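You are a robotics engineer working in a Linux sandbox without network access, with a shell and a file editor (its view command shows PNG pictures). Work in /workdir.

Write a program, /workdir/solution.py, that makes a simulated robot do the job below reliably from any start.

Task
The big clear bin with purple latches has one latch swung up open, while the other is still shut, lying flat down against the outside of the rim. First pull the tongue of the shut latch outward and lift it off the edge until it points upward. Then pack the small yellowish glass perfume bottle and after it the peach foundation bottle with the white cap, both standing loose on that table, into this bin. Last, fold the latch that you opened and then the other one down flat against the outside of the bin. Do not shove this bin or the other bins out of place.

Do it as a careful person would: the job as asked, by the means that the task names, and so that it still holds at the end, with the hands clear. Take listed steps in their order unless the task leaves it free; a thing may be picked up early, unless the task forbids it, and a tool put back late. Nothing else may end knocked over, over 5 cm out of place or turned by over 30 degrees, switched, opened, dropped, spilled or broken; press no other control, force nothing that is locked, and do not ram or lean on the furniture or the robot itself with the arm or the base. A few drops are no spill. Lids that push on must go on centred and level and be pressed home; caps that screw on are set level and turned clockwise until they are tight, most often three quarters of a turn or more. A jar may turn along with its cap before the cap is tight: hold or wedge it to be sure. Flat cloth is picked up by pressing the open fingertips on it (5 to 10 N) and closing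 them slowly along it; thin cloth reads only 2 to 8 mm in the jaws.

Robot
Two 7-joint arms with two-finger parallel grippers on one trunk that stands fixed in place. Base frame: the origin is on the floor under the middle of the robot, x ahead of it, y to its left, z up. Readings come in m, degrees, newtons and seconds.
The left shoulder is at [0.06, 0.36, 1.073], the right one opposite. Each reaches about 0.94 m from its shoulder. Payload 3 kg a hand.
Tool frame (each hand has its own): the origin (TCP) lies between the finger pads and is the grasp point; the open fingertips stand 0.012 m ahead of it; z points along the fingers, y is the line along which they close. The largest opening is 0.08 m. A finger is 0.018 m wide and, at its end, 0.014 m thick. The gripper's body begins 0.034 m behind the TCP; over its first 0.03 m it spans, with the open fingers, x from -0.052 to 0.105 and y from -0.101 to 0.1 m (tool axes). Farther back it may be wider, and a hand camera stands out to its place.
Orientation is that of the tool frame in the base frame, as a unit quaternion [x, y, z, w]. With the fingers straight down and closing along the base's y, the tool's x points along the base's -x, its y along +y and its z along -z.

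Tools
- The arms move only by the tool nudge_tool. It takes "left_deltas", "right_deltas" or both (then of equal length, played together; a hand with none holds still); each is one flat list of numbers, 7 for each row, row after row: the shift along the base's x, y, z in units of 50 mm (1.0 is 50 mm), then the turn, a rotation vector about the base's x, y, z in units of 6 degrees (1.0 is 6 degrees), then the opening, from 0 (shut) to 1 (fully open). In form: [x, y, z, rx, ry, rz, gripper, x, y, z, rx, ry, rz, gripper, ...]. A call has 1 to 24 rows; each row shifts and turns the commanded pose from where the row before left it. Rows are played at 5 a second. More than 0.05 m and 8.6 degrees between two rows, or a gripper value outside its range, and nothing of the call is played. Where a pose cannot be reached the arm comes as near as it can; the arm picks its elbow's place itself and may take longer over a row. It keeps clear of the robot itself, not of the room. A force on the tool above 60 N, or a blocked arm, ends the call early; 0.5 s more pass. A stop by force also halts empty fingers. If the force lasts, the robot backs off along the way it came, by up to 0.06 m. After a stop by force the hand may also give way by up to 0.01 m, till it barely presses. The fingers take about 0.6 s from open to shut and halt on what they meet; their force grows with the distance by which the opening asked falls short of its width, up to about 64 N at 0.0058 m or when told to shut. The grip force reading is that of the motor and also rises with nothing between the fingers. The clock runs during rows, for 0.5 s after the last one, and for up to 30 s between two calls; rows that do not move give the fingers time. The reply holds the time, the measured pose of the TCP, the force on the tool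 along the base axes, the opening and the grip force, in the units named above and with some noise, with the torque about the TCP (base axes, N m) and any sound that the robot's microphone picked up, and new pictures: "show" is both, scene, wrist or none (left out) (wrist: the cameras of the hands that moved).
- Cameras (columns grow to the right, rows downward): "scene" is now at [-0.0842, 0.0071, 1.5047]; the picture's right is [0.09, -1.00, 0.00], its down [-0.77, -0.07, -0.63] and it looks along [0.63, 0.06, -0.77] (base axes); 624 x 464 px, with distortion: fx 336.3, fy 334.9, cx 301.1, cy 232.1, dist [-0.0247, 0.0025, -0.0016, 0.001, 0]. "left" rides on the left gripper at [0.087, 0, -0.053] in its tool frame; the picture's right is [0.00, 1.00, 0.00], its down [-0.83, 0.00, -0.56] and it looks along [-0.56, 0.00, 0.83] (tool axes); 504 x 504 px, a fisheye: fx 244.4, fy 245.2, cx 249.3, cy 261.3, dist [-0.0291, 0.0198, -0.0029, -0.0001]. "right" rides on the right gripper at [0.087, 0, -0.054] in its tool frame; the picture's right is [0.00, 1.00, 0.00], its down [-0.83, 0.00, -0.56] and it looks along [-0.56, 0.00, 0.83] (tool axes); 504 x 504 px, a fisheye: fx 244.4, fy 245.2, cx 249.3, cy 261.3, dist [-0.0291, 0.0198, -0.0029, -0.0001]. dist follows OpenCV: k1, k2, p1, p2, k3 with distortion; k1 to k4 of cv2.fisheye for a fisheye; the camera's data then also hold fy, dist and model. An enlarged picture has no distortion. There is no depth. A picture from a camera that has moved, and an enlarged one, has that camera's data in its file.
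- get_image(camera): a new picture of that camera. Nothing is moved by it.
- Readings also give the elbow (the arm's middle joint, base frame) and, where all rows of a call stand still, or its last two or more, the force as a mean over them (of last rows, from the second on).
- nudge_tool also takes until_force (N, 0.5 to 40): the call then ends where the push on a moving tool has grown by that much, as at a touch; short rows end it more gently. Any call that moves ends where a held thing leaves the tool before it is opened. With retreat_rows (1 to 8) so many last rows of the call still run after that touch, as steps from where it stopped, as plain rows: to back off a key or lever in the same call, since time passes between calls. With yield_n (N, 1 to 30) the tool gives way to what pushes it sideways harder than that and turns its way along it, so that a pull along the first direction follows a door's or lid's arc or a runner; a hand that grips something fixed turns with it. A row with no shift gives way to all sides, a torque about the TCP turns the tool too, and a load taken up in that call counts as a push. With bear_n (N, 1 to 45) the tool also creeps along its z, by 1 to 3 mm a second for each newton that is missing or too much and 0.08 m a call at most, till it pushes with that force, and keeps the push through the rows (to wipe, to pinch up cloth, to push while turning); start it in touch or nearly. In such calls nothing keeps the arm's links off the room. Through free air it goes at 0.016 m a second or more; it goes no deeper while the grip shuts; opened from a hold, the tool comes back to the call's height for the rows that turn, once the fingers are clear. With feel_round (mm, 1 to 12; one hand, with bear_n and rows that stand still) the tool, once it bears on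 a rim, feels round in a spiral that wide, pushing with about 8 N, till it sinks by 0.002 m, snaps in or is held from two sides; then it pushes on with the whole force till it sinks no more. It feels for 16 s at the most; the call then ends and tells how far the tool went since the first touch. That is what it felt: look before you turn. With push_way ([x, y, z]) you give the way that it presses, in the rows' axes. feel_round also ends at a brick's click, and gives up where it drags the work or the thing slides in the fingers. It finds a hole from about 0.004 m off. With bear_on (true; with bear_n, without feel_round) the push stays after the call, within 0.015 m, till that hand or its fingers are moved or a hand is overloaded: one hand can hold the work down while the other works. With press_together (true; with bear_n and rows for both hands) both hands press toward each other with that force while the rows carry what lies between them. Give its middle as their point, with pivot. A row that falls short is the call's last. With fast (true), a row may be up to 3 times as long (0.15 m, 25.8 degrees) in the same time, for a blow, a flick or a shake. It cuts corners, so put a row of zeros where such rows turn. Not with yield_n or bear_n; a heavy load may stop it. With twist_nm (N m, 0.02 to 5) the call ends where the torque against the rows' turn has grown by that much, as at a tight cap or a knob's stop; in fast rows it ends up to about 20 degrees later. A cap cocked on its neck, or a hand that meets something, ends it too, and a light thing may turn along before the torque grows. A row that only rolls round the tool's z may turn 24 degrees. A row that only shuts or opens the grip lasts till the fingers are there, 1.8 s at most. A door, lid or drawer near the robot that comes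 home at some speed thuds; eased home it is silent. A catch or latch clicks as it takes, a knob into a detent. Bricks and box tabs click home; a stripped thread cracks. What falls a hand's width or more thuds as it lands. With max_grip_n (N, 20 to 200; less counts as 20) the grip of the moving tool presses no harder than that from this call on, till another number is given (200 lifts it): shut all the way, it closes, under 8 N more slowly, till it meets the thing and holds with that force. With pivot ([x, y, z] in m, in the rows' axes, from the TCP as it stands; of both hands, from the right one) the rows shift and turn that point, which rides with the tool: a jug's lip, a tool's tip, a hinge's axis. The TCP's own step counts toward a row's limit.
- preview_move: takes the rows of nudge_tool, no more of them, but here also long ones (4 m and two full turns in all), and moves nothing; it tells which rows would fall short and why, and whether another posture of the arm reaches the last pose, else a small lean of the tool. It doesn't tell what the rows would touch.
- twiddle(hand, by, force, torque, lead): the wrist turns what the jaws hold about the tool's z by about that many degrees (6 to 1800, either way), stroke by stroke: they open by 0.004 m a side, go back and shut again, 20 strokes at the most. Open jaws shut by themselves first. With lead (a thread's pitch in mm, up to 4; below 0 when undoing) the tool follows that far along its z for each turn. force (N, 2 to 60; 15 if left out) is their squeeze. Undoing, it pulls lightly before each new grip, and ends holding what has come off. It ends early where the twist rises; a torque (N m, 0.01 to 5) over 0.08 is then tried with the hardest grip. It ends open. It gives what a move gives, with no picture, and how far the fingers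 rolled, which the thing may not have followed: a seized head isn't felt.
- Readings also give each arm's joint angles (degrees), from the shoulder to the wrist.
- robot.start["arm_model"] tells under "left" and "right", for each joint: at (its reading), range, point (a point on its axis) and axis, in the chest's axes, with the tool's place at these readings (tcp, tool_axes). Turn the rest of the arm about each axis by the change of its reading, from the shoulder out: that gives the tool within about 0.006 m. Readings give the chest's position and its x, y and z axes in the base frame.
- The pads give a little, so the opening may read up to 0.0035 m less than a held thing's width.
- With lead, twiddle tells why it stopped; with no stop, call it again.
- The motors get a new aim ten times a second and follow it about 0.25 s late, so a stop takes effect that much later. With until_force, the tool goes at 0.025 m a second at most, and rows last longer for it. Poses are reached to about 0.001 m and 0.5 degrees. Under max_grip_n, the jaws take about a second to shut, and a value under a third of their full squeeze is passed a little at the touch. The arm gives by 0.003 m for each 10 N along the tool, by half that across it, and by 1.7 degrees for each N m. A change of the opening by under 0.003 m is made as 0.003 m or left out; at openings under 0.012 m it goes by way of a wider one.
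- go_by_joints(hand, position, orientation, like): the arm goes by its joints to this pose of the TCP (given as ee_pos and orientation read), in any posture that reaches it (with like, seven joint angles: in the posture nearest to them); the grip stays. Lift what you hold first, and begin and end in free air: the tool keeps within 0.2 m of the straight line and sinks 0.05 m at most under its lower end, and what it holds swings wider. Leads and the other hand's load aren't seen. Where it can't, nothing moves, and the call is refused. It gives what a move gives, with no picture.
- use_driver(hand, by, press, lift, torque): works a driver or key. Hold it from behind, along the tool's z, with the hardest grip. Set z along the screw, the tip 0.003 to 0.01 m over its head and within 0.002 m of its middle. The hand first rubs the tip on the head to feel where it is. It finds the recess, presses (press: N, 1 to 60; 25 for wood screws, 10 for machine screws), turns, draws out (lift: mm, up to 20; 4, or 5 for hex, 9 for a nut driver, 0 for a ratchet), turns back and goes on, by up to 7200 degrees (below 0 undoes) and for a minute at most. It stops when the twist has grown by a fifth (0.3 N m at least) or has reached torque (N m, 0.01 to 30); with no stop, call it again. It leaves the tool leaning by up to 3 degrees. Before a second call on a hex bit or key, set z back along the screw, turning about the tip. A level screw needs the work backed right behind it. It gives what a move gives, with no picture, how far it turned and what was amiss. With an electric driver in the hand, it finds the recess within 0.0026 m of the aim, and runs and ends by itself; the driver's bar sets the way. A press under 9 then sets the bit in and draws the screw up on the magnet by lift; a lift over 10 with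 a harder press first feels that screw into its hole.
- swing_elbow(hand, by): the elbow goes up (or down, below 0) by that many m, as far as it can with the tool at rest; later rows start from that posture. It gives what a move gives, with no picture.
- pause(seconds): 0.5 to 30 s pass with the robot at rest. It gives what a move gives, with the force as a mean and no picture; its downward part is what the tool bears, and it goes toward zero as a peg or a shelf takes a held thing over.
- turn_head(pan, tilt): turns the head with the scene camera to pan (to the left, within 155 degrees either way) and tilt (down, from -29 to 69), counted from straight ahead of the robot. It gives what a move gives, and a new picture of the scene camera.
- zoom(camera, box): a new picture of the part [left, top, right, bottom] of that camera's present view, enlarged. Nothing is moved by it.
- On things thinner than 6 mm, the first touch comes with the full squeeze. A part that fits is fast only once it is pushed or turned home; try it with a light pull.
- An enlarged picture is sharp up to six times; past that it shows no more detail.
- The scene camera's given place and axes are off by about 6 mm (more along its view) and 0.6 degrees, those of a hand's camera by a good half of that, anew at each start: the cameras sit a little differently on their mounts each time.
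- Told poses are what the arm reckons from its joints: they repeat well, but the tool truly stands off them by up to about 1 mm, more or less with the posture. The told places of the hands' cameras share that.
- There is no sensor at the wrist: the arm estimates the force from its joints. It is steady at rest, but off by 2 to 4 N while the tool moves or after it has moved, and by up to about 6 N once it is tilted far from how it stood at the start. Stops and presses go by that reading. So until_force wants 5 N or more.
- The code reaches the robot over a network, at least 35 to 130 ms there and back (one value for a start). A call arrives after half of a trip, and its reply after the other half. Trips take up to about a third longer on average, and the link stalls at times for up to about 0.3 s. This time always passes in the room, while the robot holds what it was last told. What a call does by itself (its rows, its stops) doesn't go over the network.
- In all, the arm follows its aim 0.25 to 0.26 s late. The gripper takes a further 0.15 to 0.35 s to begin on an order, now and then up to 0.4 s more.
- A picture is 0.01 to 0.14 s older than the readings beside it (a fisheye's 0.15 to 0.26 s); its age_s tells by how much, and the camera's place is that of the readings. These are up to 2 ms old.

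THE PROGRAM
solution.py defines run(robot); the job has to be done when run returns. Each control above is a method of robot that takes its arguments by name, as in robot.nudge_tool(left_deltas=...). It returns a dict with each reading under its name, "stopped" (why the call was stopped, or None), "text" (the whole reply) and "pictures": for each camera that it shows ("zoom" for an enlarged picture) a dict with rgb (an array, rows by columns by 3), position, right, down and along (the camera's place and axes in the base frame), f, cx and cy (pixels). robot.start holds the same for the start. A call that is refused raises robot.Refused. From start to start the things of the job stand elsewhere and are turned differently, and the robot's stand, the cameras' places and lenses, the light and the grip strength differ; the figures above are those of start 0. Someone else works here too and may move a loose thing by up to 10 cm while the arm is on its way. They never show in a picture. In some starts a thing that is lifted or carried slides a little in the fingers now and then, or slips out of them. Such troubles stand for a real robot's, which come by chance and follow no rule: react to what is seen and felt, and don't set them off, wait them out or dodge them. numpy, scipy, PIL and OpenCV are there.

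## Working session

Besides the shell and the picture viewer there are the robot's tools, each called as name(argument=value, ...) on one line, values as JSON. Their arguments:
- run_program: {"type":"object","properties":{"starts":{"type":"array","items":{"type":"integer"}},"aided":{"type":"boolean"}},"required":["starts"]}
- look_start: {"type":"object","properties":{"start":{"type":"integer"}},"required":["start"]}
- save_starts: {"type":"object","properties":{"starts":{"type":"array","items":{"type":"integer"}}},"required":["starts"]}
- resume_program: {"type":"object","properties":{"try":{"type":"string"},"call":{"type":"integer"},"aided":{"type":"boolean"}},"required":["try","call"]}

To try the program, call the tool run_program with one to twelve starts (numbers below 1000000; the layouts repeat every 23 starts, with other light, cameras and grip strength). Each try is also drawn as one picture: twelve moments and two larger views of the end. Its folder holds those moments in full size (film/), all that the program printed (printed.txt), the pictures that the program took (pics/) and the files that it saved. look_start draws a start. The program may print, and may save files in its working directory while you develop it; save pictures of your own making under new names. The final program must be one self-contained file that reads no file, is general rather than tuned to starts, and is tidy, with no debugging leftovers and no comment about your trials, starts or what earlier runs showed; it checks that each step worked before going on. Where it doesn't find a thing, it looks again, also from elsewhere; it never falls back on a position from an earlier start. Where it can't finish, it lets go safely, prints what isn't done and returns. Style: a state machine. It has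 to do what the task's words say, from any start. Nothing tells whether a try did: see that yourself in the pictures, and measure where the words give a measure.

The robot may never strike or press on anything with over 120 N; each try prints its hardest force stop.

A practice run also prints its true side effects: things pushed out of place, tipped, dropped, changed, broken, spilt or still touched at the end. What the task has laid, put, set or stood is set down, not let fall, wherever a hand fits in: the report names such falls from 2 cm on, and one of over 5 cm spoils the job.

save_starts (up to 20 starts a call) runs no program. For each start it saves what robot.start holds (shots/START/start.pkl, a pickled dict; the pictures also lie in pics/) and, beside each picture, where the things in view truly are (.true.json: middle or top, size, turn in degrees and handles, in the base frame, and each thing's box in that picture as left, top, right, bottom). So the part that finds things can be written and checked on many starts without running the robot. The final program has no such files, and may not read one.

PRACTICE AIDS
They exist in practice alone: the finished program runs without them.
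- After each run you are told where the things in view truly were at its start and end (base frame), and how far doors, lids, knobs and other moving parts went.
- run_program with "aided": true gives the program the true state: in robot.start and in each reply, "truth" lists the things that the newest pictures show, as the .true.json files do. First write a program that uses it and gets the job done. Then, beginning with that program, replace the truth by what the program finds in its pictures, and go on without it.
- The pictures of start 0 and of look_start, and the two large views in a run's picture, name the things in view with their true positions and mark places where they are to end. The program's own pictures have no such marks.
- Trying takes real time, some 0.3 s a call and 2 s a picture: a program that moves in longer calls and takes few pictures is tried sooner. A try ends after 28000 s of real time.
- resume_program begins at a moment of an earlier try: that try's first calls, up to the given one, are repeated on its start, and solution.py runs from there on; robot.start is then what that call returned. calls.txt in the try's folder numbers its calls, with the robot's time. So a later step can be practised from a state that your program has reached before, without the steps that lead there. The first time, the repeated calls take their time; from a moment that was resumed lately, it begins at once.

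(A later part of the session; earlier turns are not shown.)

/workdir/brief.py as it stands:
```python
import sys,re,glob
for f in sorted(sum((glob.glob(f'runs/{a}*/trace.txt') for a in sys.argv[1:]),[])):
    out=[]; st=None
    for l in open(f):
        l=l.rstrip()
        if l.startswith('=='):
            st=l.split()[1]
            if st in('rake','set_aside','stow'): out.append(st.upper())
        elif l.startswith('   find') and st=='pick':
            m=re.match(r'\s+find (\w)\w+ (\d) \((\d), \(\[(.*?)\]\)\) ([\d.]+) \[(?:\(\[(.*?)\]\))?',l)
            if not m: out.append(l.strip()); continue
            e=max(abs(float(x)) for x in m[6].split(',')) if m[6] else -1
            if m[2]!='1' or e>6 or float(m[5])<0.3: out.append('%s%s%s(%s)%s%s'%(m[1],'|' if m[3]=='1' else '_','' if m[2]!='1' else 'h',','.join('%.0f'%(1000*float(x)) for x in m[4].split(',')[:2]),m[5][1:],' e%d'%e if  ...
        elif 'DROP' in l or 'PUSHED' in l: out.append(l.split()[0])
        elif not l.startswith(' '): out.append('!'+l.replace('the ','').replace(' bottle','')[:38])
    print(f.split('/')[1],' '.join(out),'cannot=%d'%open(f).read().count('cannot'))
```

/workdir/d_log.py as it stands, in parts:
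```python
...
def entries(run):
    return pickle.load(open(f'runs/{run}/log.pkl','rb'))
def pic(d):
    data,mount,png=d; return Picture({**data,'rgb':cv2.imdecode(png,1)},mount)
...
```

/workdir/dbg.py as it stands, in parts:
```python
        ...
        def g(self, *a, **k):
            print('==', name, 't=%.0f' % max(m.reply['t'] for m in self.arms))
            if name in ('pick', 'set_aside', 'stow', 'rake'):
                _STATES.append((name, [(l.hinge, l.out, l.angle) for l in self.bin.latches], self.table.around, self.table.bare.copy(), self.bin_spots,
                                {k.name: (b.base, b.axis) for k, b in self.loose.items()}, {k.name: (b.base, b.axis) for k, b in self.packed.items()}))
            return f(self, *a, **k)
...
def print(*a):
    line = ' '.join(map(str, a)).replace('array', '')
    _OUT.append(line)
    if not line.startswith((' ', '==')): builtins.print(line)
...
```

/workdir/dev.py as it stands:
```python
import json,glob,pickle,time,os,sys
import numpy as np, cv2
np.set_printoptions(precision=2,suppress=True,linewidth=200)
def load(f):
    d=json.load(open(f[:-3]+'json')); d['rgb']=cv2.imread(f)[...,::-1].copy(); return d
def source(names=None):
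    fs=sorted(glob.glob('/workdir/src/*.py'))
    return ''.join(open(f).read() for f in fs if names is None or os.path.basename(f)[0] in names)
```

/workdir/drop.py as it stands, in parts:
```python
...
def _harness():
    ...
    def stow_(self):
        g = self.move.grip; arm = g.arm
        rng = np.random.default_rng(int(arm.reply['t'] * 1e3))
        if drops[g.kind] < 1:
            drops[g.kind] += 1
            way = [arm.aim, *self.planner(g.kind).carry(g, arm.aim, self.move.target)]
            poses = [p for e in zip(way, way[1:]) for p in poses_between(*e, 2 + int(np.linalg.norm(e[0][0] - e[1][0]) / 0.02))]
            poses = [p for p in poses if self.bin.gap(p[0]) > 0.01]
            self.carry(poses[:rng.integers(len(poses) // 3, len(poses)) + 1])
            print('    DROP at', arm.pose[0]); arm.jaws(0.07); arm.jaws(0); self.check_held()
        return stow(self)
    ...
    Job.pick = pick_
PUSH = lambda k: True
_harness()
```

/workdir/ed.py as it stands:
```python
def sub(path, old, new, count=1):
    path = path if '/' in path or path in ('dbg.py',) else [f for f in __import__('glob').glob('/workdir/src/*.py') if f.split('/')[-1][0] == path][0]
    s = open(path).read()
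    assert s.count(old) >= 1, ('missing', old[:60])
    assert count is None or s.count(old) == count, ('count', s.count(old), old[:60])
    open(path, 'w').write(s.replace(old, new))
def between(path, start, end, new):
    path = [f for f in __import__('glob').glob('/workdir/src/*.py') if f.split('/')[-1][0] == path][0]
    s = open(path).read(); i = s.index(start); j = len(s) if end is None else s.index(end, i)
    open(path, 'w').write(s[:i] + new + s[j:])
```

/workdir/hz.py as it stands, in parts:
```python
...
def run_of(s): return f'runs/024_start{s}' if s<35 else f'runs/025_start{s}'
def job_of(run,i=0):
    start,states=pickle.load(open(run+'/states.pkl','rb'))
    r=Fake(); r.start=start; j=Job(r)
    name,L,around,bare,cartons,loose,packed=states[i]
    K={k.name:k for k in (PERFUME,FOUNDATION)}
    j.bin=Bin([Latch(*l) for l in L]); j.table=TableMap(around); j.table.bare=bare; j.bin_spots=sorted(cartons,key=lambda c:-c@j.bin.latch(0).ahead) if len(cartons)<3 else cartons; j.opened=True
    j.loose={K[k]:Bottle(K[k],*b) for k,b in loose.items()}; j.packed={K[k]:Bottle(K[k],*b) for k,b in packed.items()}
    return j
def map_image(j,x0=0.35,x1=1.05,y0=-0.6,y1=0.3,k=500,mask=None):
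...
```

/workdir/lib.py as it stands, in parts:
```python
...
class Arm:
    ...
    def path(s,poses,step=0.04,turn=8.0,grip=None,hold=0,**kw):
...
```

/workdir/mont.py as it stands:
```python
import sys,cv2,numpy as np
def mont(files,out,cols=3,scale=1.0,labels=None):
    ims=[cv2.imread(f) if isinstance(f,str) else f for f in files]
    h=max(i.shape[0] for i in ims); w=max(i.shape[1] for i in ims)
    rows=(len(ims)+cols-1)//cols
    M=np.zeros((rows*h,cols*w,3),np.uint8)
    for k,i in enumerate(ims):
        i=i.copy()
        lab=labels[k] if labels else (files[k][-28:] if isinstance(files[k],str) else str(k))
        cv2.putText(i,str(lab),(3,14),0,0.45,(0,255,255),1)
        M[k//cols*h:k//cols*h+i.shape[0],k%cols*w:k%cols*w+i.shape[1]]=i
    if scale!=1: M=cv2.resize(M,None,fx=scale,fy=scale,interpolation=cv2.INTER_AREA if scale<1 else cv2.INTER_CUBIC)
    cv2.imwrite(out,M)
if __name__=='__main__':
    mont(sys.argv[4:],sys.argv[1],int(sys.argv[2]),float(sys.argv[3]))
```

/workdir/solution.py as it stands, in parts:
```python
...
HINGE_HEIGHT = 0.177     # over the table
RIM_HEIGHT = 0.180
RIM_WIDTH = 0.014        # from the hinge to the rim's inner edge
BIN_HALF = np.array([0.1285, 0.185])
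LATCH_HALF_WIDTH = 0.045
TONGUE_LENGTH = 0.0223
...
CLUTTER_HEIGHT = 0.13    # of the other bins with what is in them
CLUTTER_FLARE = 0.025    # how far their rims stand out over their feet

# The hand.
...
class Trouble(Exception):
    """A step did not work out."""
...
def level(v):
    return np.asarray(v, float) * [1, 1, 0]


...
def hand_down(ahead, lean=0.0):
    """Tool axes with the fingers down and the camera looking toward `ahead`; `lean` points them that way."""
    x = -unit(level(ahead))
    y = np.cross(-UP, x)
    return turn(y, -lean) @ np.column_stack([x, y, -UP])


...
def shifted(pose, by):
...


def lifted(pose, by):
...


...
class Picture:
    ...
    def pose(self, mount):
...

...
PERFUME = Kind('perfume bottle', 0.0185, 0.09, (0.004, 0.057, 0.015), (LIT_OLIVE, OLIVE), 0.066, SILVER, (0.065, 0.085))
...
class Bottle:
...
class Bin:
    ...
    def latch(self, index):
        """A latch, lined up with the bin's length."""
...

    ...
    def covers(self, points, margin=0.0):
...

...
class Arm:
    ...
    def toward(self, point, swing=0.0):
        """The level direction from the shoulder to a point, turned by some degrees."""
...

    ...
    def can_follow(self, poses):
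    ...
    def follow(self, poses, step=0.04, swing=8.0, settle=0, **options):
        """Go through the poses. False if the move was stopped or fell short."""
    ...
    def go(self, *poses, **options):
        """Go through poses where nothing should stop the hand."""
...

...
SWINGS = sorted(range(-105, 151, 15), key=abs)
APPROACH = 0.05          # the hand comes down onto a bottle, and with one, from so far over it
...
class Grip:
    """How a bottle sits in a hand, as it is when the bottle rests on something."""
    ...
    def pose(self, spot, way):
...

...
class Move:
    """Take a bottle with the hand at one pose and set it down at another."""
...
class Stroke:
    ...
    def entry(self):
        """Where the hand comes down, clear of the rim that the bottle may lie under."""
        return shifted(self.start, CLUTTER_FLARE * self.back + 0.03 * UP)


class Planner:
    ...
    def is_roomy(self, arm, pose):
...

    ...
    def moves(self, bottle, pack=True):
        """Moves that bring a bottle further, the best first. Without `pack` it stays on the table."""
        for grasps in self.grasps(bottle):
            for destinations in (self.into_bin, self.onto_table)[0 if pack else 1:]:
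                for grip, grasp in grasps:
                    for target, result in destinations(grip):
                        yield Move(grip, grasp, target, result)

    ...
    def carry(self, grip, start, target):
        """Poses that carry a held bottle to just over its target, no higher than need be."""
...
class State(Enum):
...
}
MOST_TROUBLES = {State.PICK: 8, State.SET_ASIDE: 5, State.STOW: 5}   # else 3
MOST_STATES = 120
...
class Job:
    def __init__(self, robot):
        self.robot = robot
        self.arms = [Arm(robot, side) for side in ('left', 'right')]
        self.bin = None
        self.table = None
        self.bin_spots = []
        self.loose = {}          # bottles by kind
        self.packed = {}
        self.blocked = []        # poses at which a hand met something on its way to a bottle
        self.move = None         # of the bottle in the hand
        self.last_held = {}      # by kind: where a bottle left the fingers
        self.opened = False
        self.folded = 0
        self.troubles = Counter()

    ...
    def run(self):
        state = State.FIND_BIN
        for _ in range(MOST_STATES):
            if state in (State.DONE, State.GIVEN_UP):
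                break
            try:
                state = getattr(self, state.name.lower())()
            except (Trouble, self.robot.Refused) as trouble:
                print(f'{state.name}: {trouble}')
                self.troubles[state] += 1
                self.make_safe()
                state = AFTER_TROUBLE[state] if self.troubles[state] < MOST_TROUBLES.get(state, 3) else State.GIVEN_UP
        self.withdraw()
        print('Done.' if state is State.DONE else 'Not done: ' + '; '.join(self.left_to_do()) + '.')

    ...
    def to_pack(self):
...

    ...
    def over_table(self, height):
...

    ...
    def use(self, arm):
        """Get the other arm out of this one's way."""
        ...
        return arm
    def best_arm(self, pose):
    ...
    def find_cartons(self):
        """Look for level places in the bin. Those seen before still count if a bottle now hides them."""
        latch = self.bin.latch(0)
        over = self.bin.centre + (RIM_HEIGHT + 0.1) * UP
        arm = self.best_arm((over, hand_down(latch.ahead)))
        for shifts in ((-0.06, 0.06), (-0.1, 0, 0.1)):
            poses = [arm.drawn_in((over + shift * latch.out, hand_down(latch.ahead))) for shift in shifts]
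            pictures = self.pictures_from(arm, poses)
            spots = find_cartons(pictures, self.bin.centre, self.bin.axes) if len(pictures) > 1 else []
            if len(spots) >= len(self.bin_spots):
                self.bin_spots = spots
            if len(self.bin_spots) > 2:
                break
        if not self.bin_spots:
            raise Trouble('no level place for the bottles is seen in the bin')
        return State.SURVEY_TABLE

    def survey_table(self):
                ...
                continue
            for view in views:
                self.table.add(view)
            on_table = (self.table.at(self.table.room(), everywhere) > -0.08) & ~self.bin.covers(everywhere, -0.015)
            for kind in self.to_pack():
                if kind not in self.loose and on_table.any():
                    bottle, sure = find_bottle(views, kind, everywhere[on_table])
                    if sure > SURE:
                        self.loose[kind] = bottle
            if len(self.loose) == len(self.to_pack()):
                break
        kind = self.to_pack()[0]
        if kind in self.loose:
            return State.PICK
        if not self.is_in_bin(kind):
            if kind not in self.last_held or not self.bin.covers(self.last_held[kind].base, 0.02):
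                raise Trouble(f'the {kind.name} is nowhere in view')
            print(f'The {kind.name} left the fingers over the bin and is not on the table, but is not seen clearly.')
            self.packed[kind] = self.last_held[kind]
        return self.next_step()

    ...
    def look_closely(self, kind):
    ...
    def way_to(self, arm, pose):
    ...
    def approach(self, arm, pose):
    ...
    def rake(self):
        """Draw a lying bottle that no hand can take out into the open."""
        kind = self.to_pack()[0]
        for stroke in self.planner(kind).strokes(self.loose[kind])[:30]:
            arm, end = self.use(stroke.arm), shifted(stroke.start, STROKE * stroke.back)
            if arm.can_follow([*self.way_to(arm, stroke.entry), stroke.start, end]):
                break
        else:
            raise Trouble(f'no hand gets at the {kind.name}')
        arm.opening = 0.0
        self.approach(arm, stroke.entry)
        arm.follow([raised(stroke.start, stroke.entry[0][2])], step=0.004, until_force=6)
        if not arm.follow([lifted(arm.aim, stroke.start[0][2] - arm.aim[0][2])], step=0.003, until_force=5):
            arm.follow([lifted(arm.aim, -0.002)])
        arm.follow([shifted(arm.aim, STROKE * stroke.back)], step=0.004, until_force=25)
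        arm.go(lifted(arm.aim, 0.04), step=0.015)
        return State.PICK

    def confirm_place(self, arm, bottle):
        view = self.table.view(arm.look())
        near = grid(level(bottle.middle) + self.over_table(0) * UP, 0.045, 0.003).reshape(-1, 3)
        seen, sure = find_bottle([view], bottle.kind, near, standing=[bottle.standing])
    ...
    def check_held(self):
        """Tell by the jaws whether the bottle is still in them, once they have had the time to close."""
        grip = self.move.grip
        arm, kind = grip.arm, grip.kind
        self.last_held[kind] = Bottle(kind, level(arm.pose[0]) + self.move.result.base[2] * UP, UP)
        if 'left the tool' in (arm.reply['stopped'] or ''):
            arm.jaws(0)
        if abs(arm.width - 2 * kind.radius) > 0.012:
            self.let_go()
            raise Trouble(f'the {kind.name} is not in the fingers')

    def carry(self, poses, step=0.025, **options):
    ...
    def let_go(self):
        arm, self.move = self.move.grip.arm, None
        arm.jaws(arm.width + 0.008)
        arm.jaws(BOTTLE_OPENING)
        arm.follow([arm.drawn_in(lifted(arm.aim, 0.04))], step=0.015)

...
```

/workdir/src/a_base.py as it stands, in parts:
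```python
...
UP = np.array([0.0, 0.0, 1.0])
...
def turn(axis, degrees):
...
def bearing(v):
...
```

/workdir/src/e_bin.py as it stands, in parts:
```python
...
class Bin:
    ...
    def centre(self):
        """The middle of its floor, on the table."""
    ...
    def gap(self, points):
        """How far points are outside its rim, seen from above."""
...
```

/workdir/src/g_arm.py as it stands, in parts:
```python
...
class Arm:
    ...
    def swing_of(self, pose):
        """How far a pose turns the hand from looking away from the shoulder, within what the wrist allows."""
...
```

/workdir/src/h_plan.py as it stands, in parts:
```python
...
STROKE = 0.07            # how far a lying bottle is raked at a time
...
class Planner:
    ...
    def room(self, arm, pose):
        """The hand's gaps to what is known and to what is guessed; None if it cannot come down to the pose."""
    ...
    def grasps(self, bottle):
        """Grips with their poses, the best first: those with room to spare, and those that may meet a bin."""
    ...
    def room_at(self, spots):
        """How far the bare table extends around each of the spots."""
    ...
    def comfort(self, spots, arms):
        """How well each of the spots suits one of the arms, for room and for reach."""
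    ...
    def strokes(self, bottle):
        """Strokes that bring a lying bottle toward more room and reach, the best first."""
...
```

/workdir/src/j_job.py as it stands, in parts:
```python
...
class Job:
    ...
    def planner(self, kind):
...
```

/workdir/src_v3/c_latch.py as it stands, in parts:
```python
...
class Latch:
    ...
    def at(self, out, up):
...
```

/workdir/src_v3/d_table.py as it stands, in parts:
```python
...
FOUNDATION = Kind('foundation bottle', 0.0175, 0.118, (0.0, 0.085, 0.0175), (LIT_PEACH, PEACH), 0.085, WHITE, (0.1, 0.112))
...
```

```bash
cd /workdir && python - <<'EOF'
import pickle,numpy as np
E=pickle.load(open('runs/029_start33/log.pkl','rb'))
for i,e in enumerate(E):
    if e[4]: print(i,e[1][:4],[ (tuple(int(1000*x) for x in t['centre']),int(t.get('turn',t.get('yaw_deg',0)) or 0)) for d in e[2] for t in d[0]['truth'] if e[1] in t['name']])
print([t for t in E[0][2][0][0]['truth'] if 'bottle' in t['name']][0])
EOF
grep -n "met some" -B1 runs/029_start33/trace.txt | cut -c1-140 | grep right; grep cannot runs/029_start33/trace.txt | cut -c1-130 | head -4
```

```text
0 perf [((709, -191, 775), 0), ((709, -191, 775), 0), ((709, -191, 775), 0)]
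1 foun [((587, -370, 789), 0), ((587, -370, 789), 0), ((587, -370, 789), 0)]
2 perf [((709, -191, 775), 0), ((709, -191, 775), 0), ((709, -191, 775), 0)]
3 perf [((709, -191, 775), 0)]
4 perf [((752, -163, 747), 0), ((752, -163, 747), 0), ((752, -163, 747), 0)]
5 foun [((587, -370, 789), 0), ((587, -370, 789), 0), ((587, -370, 789), 0)]
6 perf [((752, -163, 747), 0), ((752, -163, 747), 0), ((752, -163, 747), 0)]
7 perf [((752, -163, 747), 0), ((752, -163, 747), 0), ((752, -163, 747), 0)]
8 perf [((752, -163, 747), 0)]
9 perf [((713, -258, 747), 0), ((713, -258, 747), 0), ((713, -258, 747), 0)]
10 perf [((713, -258, 747), 0)]
11 perf [((653, -126, 775), 0), ((653, -126, 775), 0), ((653, -126, 775), 0)]
12 perf [((653, -126, 775), 0)]
17 foun [((587, -370, 789), 0), ((587, -370, 789), 0), ((587, -370, 789), 0)]
18 foun [((587, -370, 789), 0), ((587, -370, 789), 0), ((587, -370, 789), 0)]
19 foun [((587, -370, 789), 0)]
20 foun [((650, -133, 789), 0), ((650, -133, 789), 0), ((650, -133, 789), 0)]
21 foun [((650, -133, 789), 0)]
22 foun [((738, -217, 748), 0), ((738, -217, 748), 0), ((738, -217, 748), 0)]
23 foun [((738, -217, 748), 0), ((738, -217, 748), 0), ((738, -217, 748), 0)]
24 foun [((738, -217, 748), 0), ((738, -217, 748), 0), ((738, -217, 748), 0)]
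25 foun [((738, -217, 748), 0)]
26 foun [((665, -312, 748), 0), ((665, -312, 748), 0), ((665, -312, 748), 0)]
27 foun [((665, -312, 748), 0), ((665, -312, 748), 0), ((665, -312, 748), 0)]
28 foun [((744, -254, 748), 0)]
29 foun [((744, -254, 748), 0), ((744, -254, 748), 0), ((744, -254, 748), 0)]
30 foun [((744, -254, 748), 0), ((744, -254, 748), 0), ((744, -254, 748), 0)]
31 foun [((744, -254, 748), 0), ((744, -254, 748), 0), ((744, -254, 748), 0)]
32 foun [((744, -254, 748), 0), ((744, -254, 748), 0), ((744, -254, 748), 0)]
33 foun [((744, -254, 748), 0)]
34 foun [((744, -254, 748), 0), ((744, -254, 748), 0), ((744, -254, 748), 0)]
35 foun [((744, -254, 748), 0), ((744, -254, 748), 0), ((744, -254, 748), 0)]
36 foun [((744, -254, 748), 0)]
37 foun [((744, -254, 748), 0), ((744, -254, 748), 0), ((744, -254, 748), 0)]
38 foun [((744, -254, 748), 0), ((744, -254, 748), 0), ((744, -254, 748), 0)]
39 foun [((744, -254, 748), 0)]
40 foun [((656, -132, 748), 0), ((656, -132, 748), 0), ((656, -132, 748), 0)]
41 foun [((656, -132, 748), 0)]
42 foun [((652, -131, 789), 0), ((652, -131, 789), 0), ((652, -131, 789), 0)]
43 foun [((652, -131, 789), 0)]
{'name': 'slim perfume bottle', 'centre': [0.709, -0.191, 0.775], 'size': [0.037, 0.037, 0.09], 'yaw': -105.0, 'tilt': 0, 'foot_top_z': [0.73, 0.82]}
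107-    right False [ 0.745 -0.253  0.806] to [ 0.744 -0.252  0.8  ] lean 20 w 60.1 [-1.  -0.6  1.8] tq 0.25 g 0 stopped in row 10 (right ha
108:PICK: the right hand met something on its way down
118-    right False [ 0.733 -0.286  0.794] to [ 0.733 -0.285  0.75 ] lean 1 w 60.1 [-2.1 -2.1 -0.3] tq 0.36 g 0 stopped in row 4 (right hand
119:PICK: the right hand met something on its way down
129-    right False [ 0.734 -0.284  0.799] to [ 0.733 -0.285  0.75 ] lean 1 w 60.1 [-0.5 -0.6 -0.5] tq 0.14 g 0 stopped in row 3 (right hand
130:PICK: the right hand met something on its way down
    cannot right [ 0.744 -0.253  0.75 ] [np.float64(0.203), np.float64(0.138), np.float64(0.134), np.float64(0.136), np.float64(0.
    cannot right [ 0.744 -0.253  0.75 ] [np.float64(0.203), np.float64(0.138), np.float64(0.134), np.float64(0.136), np.float64(0.
    cannot right [ 0.744 -0.253  0.75 ] [np.float64(0.203), np.float64(0.138), np.float64(0.134), np.float64(0.136), np.float64(0.
    cannot right [ 0.744 -0.253  0.75 ] [np.float64(0.2), np.float64(0.137), np.float64(0.134), np.float64(0.136), np.float64(0.12
```

```bash
cd /workdir && export OMP_NUM_THREADS=1 && cat > /tmp/t3.py <<'EOF'
import sys; sys.path.insert(0,'/workdir')
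from t_plan import *
run='runs/029_start33'
start,states=pickle.load(open(run+'/states.pkl','rb'))
for i,s in enumerate(states):
    f=s[5].get('foundation bottle')
    if s[0]=='pick' and f is not None and abs((f[0]+f[1]*0.059)[1]+0.253)<0.01: break
j=job_of(run,i); P=j.planner(FOUNDATION); b=j.loose[FOUNDATION]; print(i,b.middle,bearing(b.axis))
for tier in P.grasps(b): print(len(tier),[(g.arm.side[0],int(g.along*1000),g.lean,int(g.arm.swing_of(p)),int(1000*P.room(g.arm,p)[1])) for g,p in tier[:14]])
print([(int(1000*P.room(s.arm,s.entry)[1]),np.round(s.back,1)) for s in P.strokes(b)[:2]])
im,px=map_image(j)
from d_log import pic,entries
e=entries('029_start33')[30]
mont([im]+[pic(d).rgb[:350,:,::-1].astype(np.uint8).copy() for d in e[2][1:2]],'v/a.png',2,1.0,['map','view'])
EOF
python /tmp/t3.py
```

```text
13 [ 0.75 -0.25  0.75] 72.0
14 [('r', 59, 20, 63, 12), ('r', 59, -20, 243, 12), ('r', 25, 0, 65, 8), ('r', 25, 0, -114, 8), ('r', 59, 20, 38, 22), ('r', 59, -20, 218, 22), ('r', 25, 0, 40, 12), ('r', 25, 0, 220, 12), ('r', 25, 0, 90, 10), ('r', 25, 0, -89, 10), ('r', 59, -20, 88, 3), ('r', 59, 20, -91, 3), ('r', 59, 0, 38, 1), ('r', 59, 0, 218, 1)]
31 [('r', 59, 0, 63, 0), ('r', 59, 0, 243, 0), ('r', 59, 0, 88, 0), ('r', 59, 0, -91, 0), ('r', 25, 20, 40, 0), ('r', 25, -20, 220, 0), ('r', 25, 20, 65, -6), ('r', 25, -20, -114, -6), ('r', 100, 0, 35, -3), ('r', 100, 0, 215, -3), ('r', 59, 20, 88, -5), ('r', 59, -20, -91, -5), ('r', 100, 0, 60, -9), ('r', 100, 0, 240, -9)]
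[(30, array([-1. ,  0.3, -0. ])), (30, array([-1. ,  0.3, -0. ]))]
```

View /workdir/v/a.png

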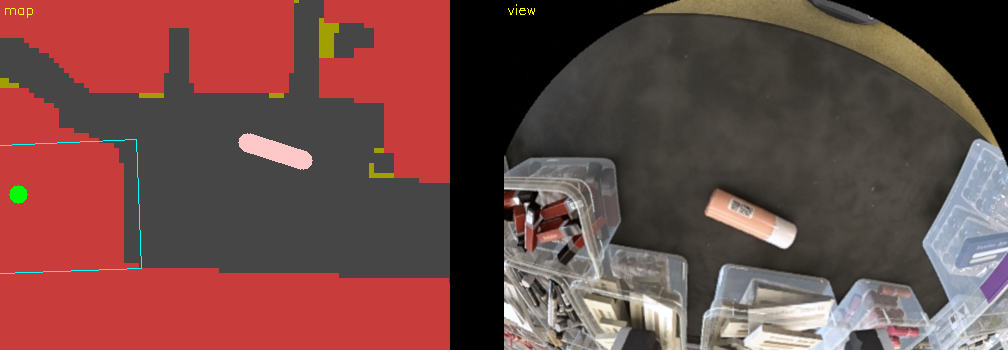

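```bash
cd /workdir && export OMP_NUM_THREADS=1 && cat > /tmp/t4.py <<'EOF'
import sys,glob,json; sys.path.insert(0,'/workdir')
from t_plan import *
for s in (23,24,26,28,31,33,35,37,41,43,45):
    T={}
    for f in glob.glob(f'shots/{s-23}/**/*.true.json',recursive=True):
        d=json.load(open(f)); d=d if isinstance(d,list) else d.get('things',d)
        for t in d:
            if t['name'].endswith(' bin') and t['size'][2]<0.17: T[tuple(t['centre'])]=t
    j=job_of(run_of(s),1 if s<35 and s!=28 else 0); room=j.table.room(); out=[]
    for t in T.values():
        sq=np.linspace(-1,1,30); o=np.array([(a,b)[::k] for a in sq for b in(-1,1) for k in(1,-1)])*np.array(t['size'][:2])/2
        p=np.array(t['centre'])+np.column_stack([o,0*o[:,0]])@turn(UP,t['yaw']).T
        r=j.table.at(room,p)
        if r.max()>0.015 and t['centre'][1]<j.bin.centre[1]: out.append('%s h%.0f %.0f/%.0f'%(t['name'][:4],t['size'][2]*1000,1000*np.sort(r)[-15],1000*r.max()))
    print(s-23,' | '.join(out))
EOF
python /tmp/t4.py
```

```text
0 
1 
3 
5 
8 
10 
12 
14 
18 
20 
22 
```

```bash
cd /workdir && ls shots/10 shots/10/pics 2>/dev/null | head -20; python - <<'EOF'
import json,glob
for s in (0,10,18):
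  for f in glob.glob(f'/workdir/shots/{s}/**/*.true.json',recursive=True):
    d=json.load(open(f)); d=d if isinstance(d,list) else d.get('things',d)
    print(s,f[-22:],len(d),[(t['name'][:8],t['centre'],t['size']) for t in d if 'bin' in t['name'] and 'latch' not in t['name']][:4])
EOF
```

```text
shots/10:
pics
start.pkl

shots/10/pics:
000_left.json
000_left.png
000_left.true.json
000_right.json
000_right.png
000_right.true.json
000_scene.json
000_scene.png
000_scene.true.json
0 cs/000_scene.true.json 10 [('brow kit', [0.706, 0.06, 0.826], [0.257, 0.37, 0.18])]
0 cs/000_right.true.json 10 [('brow kit', [0.706, 0.06, 0.826], [0.257, 0.37, 0.18])]
0 ics/000_left.true.json 10 [('brow kit', [0.706, 0.06, 0.826], [0.257, 0.37, 0.18])]
10 cs/000_scene.true.json 10 [('brow kit', [0.636, 0.208, 0.82], [0.257, 0.37, 0.18])]
10 cs/000_right.true.json 10 [('brow kit', [0.636, 0.208, 0.82], [0.257, 0.37, 0.18])]
10 ics/000_left.true.json 10 [('brow kit', [0.636, 0.208, 0.82], [0.257, 0.37, 0.18])]
18 cs/000_scene.true.json 6 [('brow kit', [0.718, 0.292, 0.836], [0.257, 0.37, 0.18])]
18 cs/000_right.true.json 6 [('brow kit', [0.718, 0.292, 0.836], [0.257, 0.37, 0.18])]
18 ics/000_left.true.json 6 [('brow kit', [0.718, 0.292, 0.836], [0.257, 0.37, 0.18])]
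```

```bash
cd /workdir && export OMP_NUM_THREADS=1 && python - <<'EOF'
from ed import *
sub('a','''CLUTTER_FLARE = 0.025    # how far their rims stand out over their feet
''','''CLUTTER_FLARE = 0.04     # how far their rims may stand out over what looks like bare table
''')
sub('a','''RIM_WIDTH = 0.014        # from the hinge to the rim's inner edge
''','''RIM_WIDTH = 0.014        # from the hinge to the rim's inner edge
RIM_OVERHANG = 0.025     # over the foot of the wall
''')
sub('h','CLUTTER_FLARE * self.back','RIM_OVERHANG * self.back')
sub('h','''        for grasps in self.grasps(bottle):
''','''        clear, doubtful = self.grasps(bottle)
        for grasps in (clear, doubtful) if bottle.standing or not self.strokes(bottle) else [clear]:
''')
sub('j','''        kind = self.to_pack()[0]
        for stroke in self.planner(kind).strokes(self.loose[kind])[:30]:''','''        kind = self.to_pack()[0]
        bottle = self.loose[kind]
        for stroke in self.planner(kind).strokes(bottle)[:30]:''')
sub('j','''        arm.go(lifted(arm.aim, 0.04), step=0.015)
        return State.PICK
''','''        arm.go(lifted(arm.aim, 0.04), step=0.015)
        if np.linalg.norm(self.look_closely(kind).middle - bottle.middle) < 0.003:
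            self.blocked.append(stroke.entry)
            raise Trouble(f'the {kind.name} does not come along')
        return State.PICK
''')
sub('j','{State.PICK: 8, State.SET_ASIDE: 5, State.STOW: 5}   # else 3','{State.PICK: 10, State.RAKE: 6, State.SET_ASIDE: 6, State.STOW: 6}   # else 3')
EOF
cat > wall.py <<'EOF'

# ---- development: lay the bottles down and push them to the bin's wall
MOST_STATES = 200
def _harness():
    def next_step(self):
        self.opened = True
        return State.FIND_CARTONS if self.to_pack() else State.DONE
    Job.next_step = next_step
    laid = Counter(); pushed = Counter(); cm = Job.choose_move
    def choose_move(self, b, pack):
        if laid[b.kind] or not b.standing: return cm(self, b, pack)
        arm = self.use(self.arms[1]); P = self.planner(b.kind); L = self.bin.latch(0); g = Grip(arm, b.kind, b.kind.grips[0], 45, 0); g2 = replace(g, lean=-45, points=1)
        for sw, out in product(SWINGS, (0.13, 0.16, 0.2, 0.25, 0.3)):
            grasp = g.pose(b.base, arm.toward(b.base, sw)); spot = L.at(out, -HINGE_HEIGHT) - (0.06 if b.kind is PERFUME else 0.03) * L.ahead; t = g2.pose(spot, -L.ahead)
            if P.is_roomy(arm, grasp) and P.is_roomy(arm, t) and arm.can_follow([*self.way_to(arm, lifted(grasp, APPROACH)), grasp, *P.carry(g, grasp, t), t]):
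                laid[b.kind] = 1
                return Move(g, grasp, t, g2.bottle(spot, -L.ahead))
        print('    cannot lay'); return cm(self, b, pack)
    Job.choose_move = choose_move
    pick = Job.pick
    def pick_(self):
        k = self.to_pack()[0]; b = self.loose[k]; L = self.bin.latch(0)
        if not b.standing and not pushed[k]:
            pushed[k] += 1
            b = self.look_closely(k); out = (b.middle - L.hinge) @ L.out; foot = level(b.middle) + self.over_table(0.033) * UP
            ax = hand_down(-L.out, 36); a = (foot + 0.05 * L.out, ax); z = (foot - (out - 0.016) * L.out, ax)
            arm = self.best_arm(z); arm.opening = 0.035; self.approach(arm, a); arm.follow([z], step=0.005, until_force=7); arm.follow([shifted(arm.aim, 0.04 * L.out + 0.04 * UP)]); print('    PUSHED')
            self.loose[k] = replace(b, base=b.base - out * L.out)
            return State.SURVEY_TABLE
        return pick(self)
    Job.pick = pick_
_harness()
EOF
cat src/*.py dbg.py wall.py > solution.py; python t_plan.py | cut -c1-150 | grep "FAIL\|/-\|/[0-9] "
```

```text
2 1.5s R a65 l0 r12 s-45 g30/1 h300>bin0 | R a100 l0 r0 s0 g30/24 h340>bin1
18 2.0s R a85 l0 r0 s0 g30/-11 h260>152 | L a65 l0 r0 s15 g28/30 h320>bin0 | L a100 l24 r0 s0 g30/30 h340>bin1
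20 2.4s R a65 l24 r0 s-90 g22/6 h240>73 | L a65 l0 r0 s120 g14/30 h320>bin0 | R a100 l0 r0 s0 g30/30 h150>73 | L a100 l0 r0 s120 g19/30 h340>bin1
```

run_program(starts=[33,38,42], aided=true)

```text
start 33: the program ran to its end; ended at 845 s after 595 calls; force stops 0; side effects: none; picture: runs/030_start33/film.png
truly, at the start (base frame, m): purple bin latch middle [0.642, 0.02, 0.899], turned to 0.0 degrees (shut 0.0, open 180.0); slim perfume bottle middle [0.709, -0.191, 0.775], turned -105.0 degrees; brow kit bin middle [0.636, 0.208, 0.82], turned 2.0 degrees; peach foundation bottle middle [0.587, -0.37, 0.789], turned -44.0 degrees; purple bin latch middle [0.63, 0.396, 0.916], turned to 180.0 degrees (shut 0.0, open 180.0); cream brow kit middle [0.594, 0.271, 0.776], turned 109.0 degrees; cream brow kit middle [0.665, 0.263, 0.776], turned 113.0 degrees; mascara bag middle [0.579, 0.289, 0.752], turned 92.0 degrees; navy brow kit middle [0.67, 0.114, 0.812], turned 110.0 degrees; mascara bag middle [0.586, 0.123, 0.788], turned 89.0 degrees; mascara bag middle [0.688, 0.293, 0.752], turned 93.0 degrees; mascara bag middle [0.692, 0.125, 0.788], turned 92.0 degrees; mascara bag middle [0.584, 0.124, 0.752], turned 91.0 degrees; silver mascara middle [0.892, 0.368, 0.851], turned 16.0 degrees; mascara bag middle [0.693, 0.126, 0.752], turned 92.0 degrees
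truly, at the end (base frame, m): purple bin latch middle [0.641, 0.031, 0.899], turned to 0.0 degrees (shut 0.0, open 180.0); slim perfume bottle middle [0.662, 0.265, 0.827], turned 98.0 degrees; brow kit bin middle [0.635, 0.218, 0.82], turned 2.0 degrees; peach foundation bottle middle [0.65, 0.033, 0.748], turned 92.0 degrees; purple bin latch middle [0.629, 0.406, 0.916], turned to 180.0 degrees (shut 0.0, open 180.0); wand concealer bag middle [0.556, 0.706, 0.888], turned -28.0 degrees
truly, parts that move: purple bin latch turns from 0 (shut) to 180 (open) degrees: 0 at the start, 0 to 0 on the way, 0 at the end; purple bin latch turns from 0 (shut) to 180 (open) degrees: 180 at the start, 180 to 180 on the way, 180 at the end; purple bin latch turns from 0 (shut) to 180 (open) degrees: 0 at the start, 0 to 0 on the way, 0 at the end; purple bin latch turns from 0 (shut) to 180 (open) degrees: 180 at the start, 180 to 180 on the way, 180 at the end; purple bin latch turns from 0 (shut) to 180 (open) degrees: 0 at the start, 0 to 0 on the way, 0 at the end; purple bin latch turns from 0 (shut) to 180 (open) degrees: 180 at the start, 180 to 180 on the way, 180 at the end; purple bin latch turns from 0 (shut) to 180 (open) degrees: 0 at the start, 0 to 0 on the way, 0 at the end
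SET_ASIDE: the perfume bottle is not in the fingers
RAKE: no hand gets at the foundation bottle
RAKE: no hand gets at the foundation bottle
RAKE: no hand gets at the foundation bottle
RAKE: no hand gets at the foundation bottle
RAKE: no hand gets at the foundation bottle
RAKE: no hand gets at the foundation bottle
Not done: pack the foundation bottle; fold the latch that was shut; fold the other latch.

start 38: the program ran to its end; ended at 460 s after 378 calls; force stops 0; side effects: none; picture: runs/030_start38/film.png
truly, at the start (base frame, m): purple bin latch middle [0.654, 0.014, 0.911], turned to 0.0 degrees (shut 0.0, open 180.0); slim perfume bottle middle [0.564, -0.407, 0.787], turned -80.0 degrees; brow kit bin middle [0.67, 0.201, 0.832], turned -5.0 degrees; peach foundation bottle middle [0.765, -0.323, 0.801], turned -171.0 degrees; purple bin latch middle [0.685, 0.388, 0.928], turned to 180.0 degrees (shut 0.0, open 180.0); cream brow kit middle [0.635, 0.269, 0.788], turned 103.0 degrees; cream brow kit middle [0.704, 0.253, 0.788], turned 107.0 degrees; navy brow kit middle [0.693, 0.104, 0.824], turned 103.0 degrees; mascara bag middle [0.61, 0.122, 0.8], turned 82.0 degrees; mascara bag middle [0.622, 0.288, 0.764], turned 86.0 degrees; mascara bag middle [0.716, 0.112, 0.8], turned 86.0 degrees; mascara bag middle [0.731, 0.28, 0.764], turned 86.0 degrees; mascara bag middle [0.609, 0.124, 0.764], turned 85.0 degrees; silver mascara middle [0.927, 0.359, 0.863], turned 16.0 degrees
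truly, at the end (base frame, m): purple bin latch middle [0.655, 0.024, 0.911], turned to 0.0 degrees (shut 0.0, open 180.0); slim perfume bottle middle [0.704, 0.263, 0.839], turned -25.0 degrees; brow kit bin middle [0.671, 0.211, 0.832], turned -5.0 degrees; peach foundation bottle middle [0.667, 0.025, 0.76], turned -95.0 degrees; purple bin latch middle [0.686, 0.399, 0.928], turned to 180.0 degrees (shut 0.0, open 180.0); wand concealer bag middle [0.474, 0.784, 0.893], turned -5.0 degrees; wand concealer bag middle [0.426, 0.686, 0.837], turned 160.0 degrees; lip balm bag middle [0.286, 0.644, 0.79], turned 177.0 degrees; wand concealer bag middle [0.448, 0.809, 0.859], turned 172.0 degrees; wand concealer bag middle [0.331, 0.725, 0.797], turned -52.0 degrees; wand concealer bag middle [0.588, 0.695, 0.9], turned -27.0 degrees; wand concealer bag middle [0.292, 0.718, 0.794], turned -92.0 degrees; lip balm bag middle [0.219, 0.662, 0.791], turned -52.0 degrees
truly, parts that move: purple bin latch turns from 0 (shut) to 180 (open) degrees: 0 at the start, 0 to 0 on the way, 0 at the end; purple bin latch turns from 0 (shut) to 180 (open) degrees: 180 at the start, 180 to 180 on the way, 180 at the end; purple bin latch turns from 0 (shut) to 180 (open) degrees: 0 at the start, 0 to 0 on the way, 0 at the end; purple bin latch turns from 0 (shut) to 180 (open) degrees: 180 at the start, 180 to 180 on the way, 180 at the end
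PICK: the right hand met something on its way down
RAKE: no hand gets at the foundation bottle
RAKE: no hand gets at the foundation bottle
RAKE: no hand gets at the foundation bottle
RAKE: no hand gets at the foundation bottle
RAKE: no hand gets at the foundation bottle
RAKE: no hand gets at the foundation bottle
Not done: pack the foundation bottle; fold the latch that was shut; fold the other latch.

start 42: the program ran to its end; ended at 488 s after 347 calls; force stops 0; side effects: none; picture: runs/030_start42/film.png
truly, at the start (base frame, m): purple bin latch middle [0.64, 0.071, 0.909], turned to 0.0 degrees (shut 0.0, open 180.0); slim perfume bottle middle [0.646, -0.31, 0.786], turned 153.0 degrees; brow kit bin middle [0.668, 0.257, 0.831], turned -8.0 degrees; peach foundation bottle middle [0.806, -0.096, 0.8], turned -9.0 degrees; purple bin latch middle [0.695, 0.443, 0.926], turned to 180.0 degrees (shut 0.0, open 180.0); cream brow kit middle [0.637, 0.327, 0.787], turned 99.0 degrees; mascara bag middle [0.603, 0.182, 0.799], turned 79.0 degrees; mascara bag middle [0.626, 0.347, 0.763], turned 82.0 degrees
truly, at the end (base frame, m): purple bin latch middle [0.64, 0.071, 0.909], turned to 0.0 degrees (shut 0.0, open 180.0); slim perfume bottle middle [0.702, 0.305, 0.838], turned -142.0 degrees; brow kit bin middle [0.668, 0.257, 0.831], turned -8.0 degrees; peach foundation bottle middle [0.635, 0.327, 0.852], turned 144.0 degrees; purple bin latch middle [0.695, 0.443, 0.926], turned to 180.0 degrees (shut 0.0, open 180.0); wand concealer bag middle [0.147, 0.771, 0.874], turned 102.0 degrees; wand concealer bag middle [0.455, 0.805, 0.891], turned -4.0 degrees; wand concealer bag middle [0.409, 0.707, 0.836], turned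 162.0 degrees; wand concealer bag middle [0.214, 0.776, 0.837], turned 10.0 degrees; wand concealer bag middle [0.572, 0.719, 0.898], turned -26.0 degrees; lip balm bag middle [0.27, 0.663, 0.788], turned 178.0 degrees; wand concealer bag middle [0.429, 0.83, 0.857], turned 173.0 degrees; wand concealer bag middle [0.314, 0.744, 0.796], turned -52.0 degrees; wand concealer bag middle [0.275, 0.736, 0.793], turned -91.0 degrees; lip balm bag middle [0.203, 0.68, 0.79], turned -52.0 degrees
truly, parts that move: purple bin latch turns from 0 (shut) to 180 (open) degrees: 0 at the start, 0 to 0 on the way, 0 at the end; purple bin latch turns from 0 (shut) to 180 (open) degrees: 180 at the start, 180 to 180 on the way, 180 at the end
PICK: the right hand met something on its way down
SET_ASIDE: the foundation bottle is not in the fingers
PICK: the right hand met something on its way down
Done.
```

```bash
cd /workdir && python brief.py 030
```

```text
030_start33 p|(709,-191).83 SET_ASIDE PUSHED p_(598,25).59 RAKE p_(598,16).62 RAKE p_(601,-61).61 RAKE p_(603,-124).62 SET_ASIDE !SET_ASIDE: perfume is not in fingers p_(633,-191).74 p_h(634,-198).61 e8 SET_ASIDE p_(711,-213).55 SET_ASIDE p|(654,-129).76 STOW f|(587,-371).83 SET_ASIDE PUSHED f_(650,31).74 RAKE !RAKE: no hand gets at foundation f_(650,31).74 RAKE !RAKE: no hand gets at foundation f_(650,31).75 RAKE !RAKE: no hand gets at foundation f_(650,30).74 RAKE !RAKE: no hand gets at foundation f_(650,31).73 RAKE !RAKE: no hand gets at foundation f_(650,31).72 RAKE !RAKE: no hand gets at foundation !Not done: pack foundation; fold latch  cannot=4
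030_start38 p|(564,-407).89 !PICK: right hand met something on its  p|(564,-407).89 SET_ASIDE p|(676,-118).89 STOW f|(765,-323).85 SET_ASIDE PUSHED f_(665,24).89 RAKE !RAKE: no hand gets at foundation f_(666,25).90 RAKE !RAKE: no hand gets at foundation f_(666,24).90 RAKE !RAKE: no hand gets at foundation f_(666,25).88 RAKE !RAKE: no hand gets at foundation f_(666,24).87 RAKE !RAKE: no hand gets at foundation f_(667,25).89 RAKE !RAKE: no hand gets at foundation !Not done: pack foundation; fold latch  cannot=0
030_start42 p|(646,-312).90 !PICK: right hand met something on its  p|(646,-312).91 SET_ASIDE p|(668,-61).83 STOW f|(807,-98).86 SET_ASIDE !SET_ASIDE: foundation is not in finger !PICK: right hand met something on its  f_(783,-176).84 SET_ASIDE f_(749,-121).87 SET_ASIDE f|(692,-79).71 STOW !Done. cannot=1
```

```bash
cd /workdir && export OMP_NUM_THREADS=1 && grep -h "met some" -B1 runs/030_start*/trace.txt | cut -c1-130 | grep False; grep -A9 "== rake" runs/030_start33/trace.txt | head -22 | cut -c1-125 | grep -v "find\|== pick"; cat > /tmp/t3.py <<'EOF'
import sys; sys.path.insert(0,'/workdir')
from t_plan import *
for run in ('runs/030_start33','runs/030_start38'):
    j=job_of(run,-1); P=j.planner(FOUNDATION); b=j.loose[FOUNDATION]; print(b.middle,bearing(b.axis),j.bin.gap(b.middle))
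    foot=b.middle-0.0175*UP; sides=np.outer((1,-1),np.cross(b.axis,UP)); print(sides,P.comfort(foot+STROKE*sides,j.arms),P.room_at(foot+STROKE*sides),len(P.strokes(b)))
EOF
python /tmp/t3.py
```

```text
    right False [ 0.565 -0.407  0.928] to [ 0.564 -0.407  0.857] lean 45 w 59.9 [-3.2 -0.7  0.6] tq 0.36 g 0 None 
    right False [ 0.647 -0.311  0.873] to [ 0.646 -0.312  0.855] lean 45 w 60.0 [-2.4 -0.4  2. ] tq 0.13 g 0 None 
    right False [ 0.776 -0.228  0.823] to [ 0.776 -0.226  0.773] lean 36 w 34.8 [-4.4 -0.6  1.9] tq 0.67 g 0 stopped in row 9 (rig
== rake t=193
    left True [0.599 0.002 0.798] to [0.599 0.003 0.798] lean 40 w 0.0 [-0.6  2.1  1.3] tq 0.35 g 28 None 
    left True [0.598 0.027 0.798] to [0.598 0.028 0.798] lean 40 w 0.0 [-2.   0.2  1.9] tq 0.44 g 27 None 
    left False [0.599 0.027 0.78 ] to [0.598 0.028 0.768] lean 40 w 0.0 [-0.5  1.   1.7] tq 0.30 g 27 stopped in row 9 (left 
== rake t=254
    cannot left [ 0.601 -0.051  0.768] [np.float64(0.274), np.float64(0.331), np.float64(0.049), np.float64(0.053), np.float6
    right True [ 0.6   -0.006  0.798] to [ 0.599 -0.006  0.798] lean 40 w 0.0 [-0.9 -2.   1. ] tq 0.21 g 28 None 
    right True [0.598 0.02  0.798] to [0.598 0.019 0.798] lean 40 w 0.0 [ 0.6 -2.9 -0.2] tq 0.12 g 28 None 
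    right False [0.599 0.02  0.78 ] to [0.598 0.019 0.768] lean 40 w 0.0 [-0.2  0.1  1.7] tq 0.14 g 29 stopped in row 9 (righ
== rake t=308
    left True [ 0.602 -0.051  0.781] to [ 0.601 -0.053  0.781] lean 20 w 0.0 [-0.9  1.3  1.4] tq 0.28 g 27 None 
    left True [ 0.601 -0.026  0.78 ] to [ 0.6   -0.028  0.781] lean 20 w 0.0 [-0.3  0.6  0.7] tq 0.27 g 27 None 
    left True [ 0.602 -0.025  0.751] to [ 0.6   -0.028  0.751] lean 20 w 0.0 [-0.5  0.4  1.5] tq 0.27 g 27 None 
[0.65 0.03 0.75] -175.95 -0.007540144765711909
[[-0.07  1.    0.  ]
 [ 0.07 -1.   -0.  ]] [-0.01  0.13] [-0.08  0.06] 0
[0.67 0.03 0.76] 174.9 -0.009595551635230154
[[ 0.09  1.   -0.  ]
 [-0.09 -1.    0.  ]] [-0.01  0.13] [-0.08  0.06] 0
```

```bash
cd /workdir && export OMP_NUM_THREADS=1 && python - <<'EOF'
from ed import *
sub('a','RIM_OVERHANG = 0.025     # over the foot of the wall','RIM_OVERHANG = 0.035     # over the foot of the wall, at most')
sub('j','''            raise Trouble('no level place for the bottles is seen in the bin')
        return State.SURVEY_TABLE
''','''            raise Trouble('no level place for the bottles is seen in the bin')
        return State.CHECK_PACKED if self.to_pack()[0] in self.unseen_in_bin else State.SURVEY_TABLE
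''')
sub('j','''        self.last_held = {}      # by kind: where a bottle left the fingers
''','')
sub('j','''        self.packed = {}
''','''        self.packed = {}
        self.unseen_in_bin = {}  # bottles that left the fingers over the bin and have not been seen since
''')
sub('j','''                        self.loose[kind] = bottle
            if len''','''                        self.loose[kind] = bottle
                        self.unseen_in_bin.pop(kind, None)
            if len''')
sub('j','''            if kind not in self.last_held or not self.bin.covers(self.last_held[kind].base, 0.02):
''','''            if kind not in self.unseen_in_bin:
''')
sub('j','self.packed[kind] = self.last_held[kind]','self.packed[kind] = self.unseen_in_bin[kind]')
sub('j','''        self.last_held[kind] = Bottle(kind, level(arm.pose[0]) + self.move.result.base[2] * UP, UP)
''','')
sub('j','''        arm, self.move = self.move.grip.arm, None
''','''        move, self.move = self.move, None
        arm, kind = move.grip.arm, move.grip.kind
        if self.bin.covers(arm.pose[0], 0.02):
            self.unseen_in_bin[kind] = Bottle(kind, level(arm.pose[0]) + self.bin_spots[0][2] * UP, UP)
''')
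sub('j','''            except (Trouble, self.robot.Refused) as trouble:
                print(f'{state.name}: {trouble}')''','''            except Exception as trouble:
                print(f'{state.name}: {trouble}')''')
EOF
sed -e 's/poses = \[p for p in poses if self.bin.gap(p\[0\]) > 0.01\]/first = sum(self.bin.gap(p[0]) > 0.025 for p in poses)/' -e 's/rng.integers(len(poses) \/\/ 3, len(poses))/rng.integers(first, first + 8)/' -e 's/lambda k: True/lambda k: False/' drop.py > dropin.py; cat src/*.py dbg.py dropin.py > solution.py
```

```text
(no output)
```

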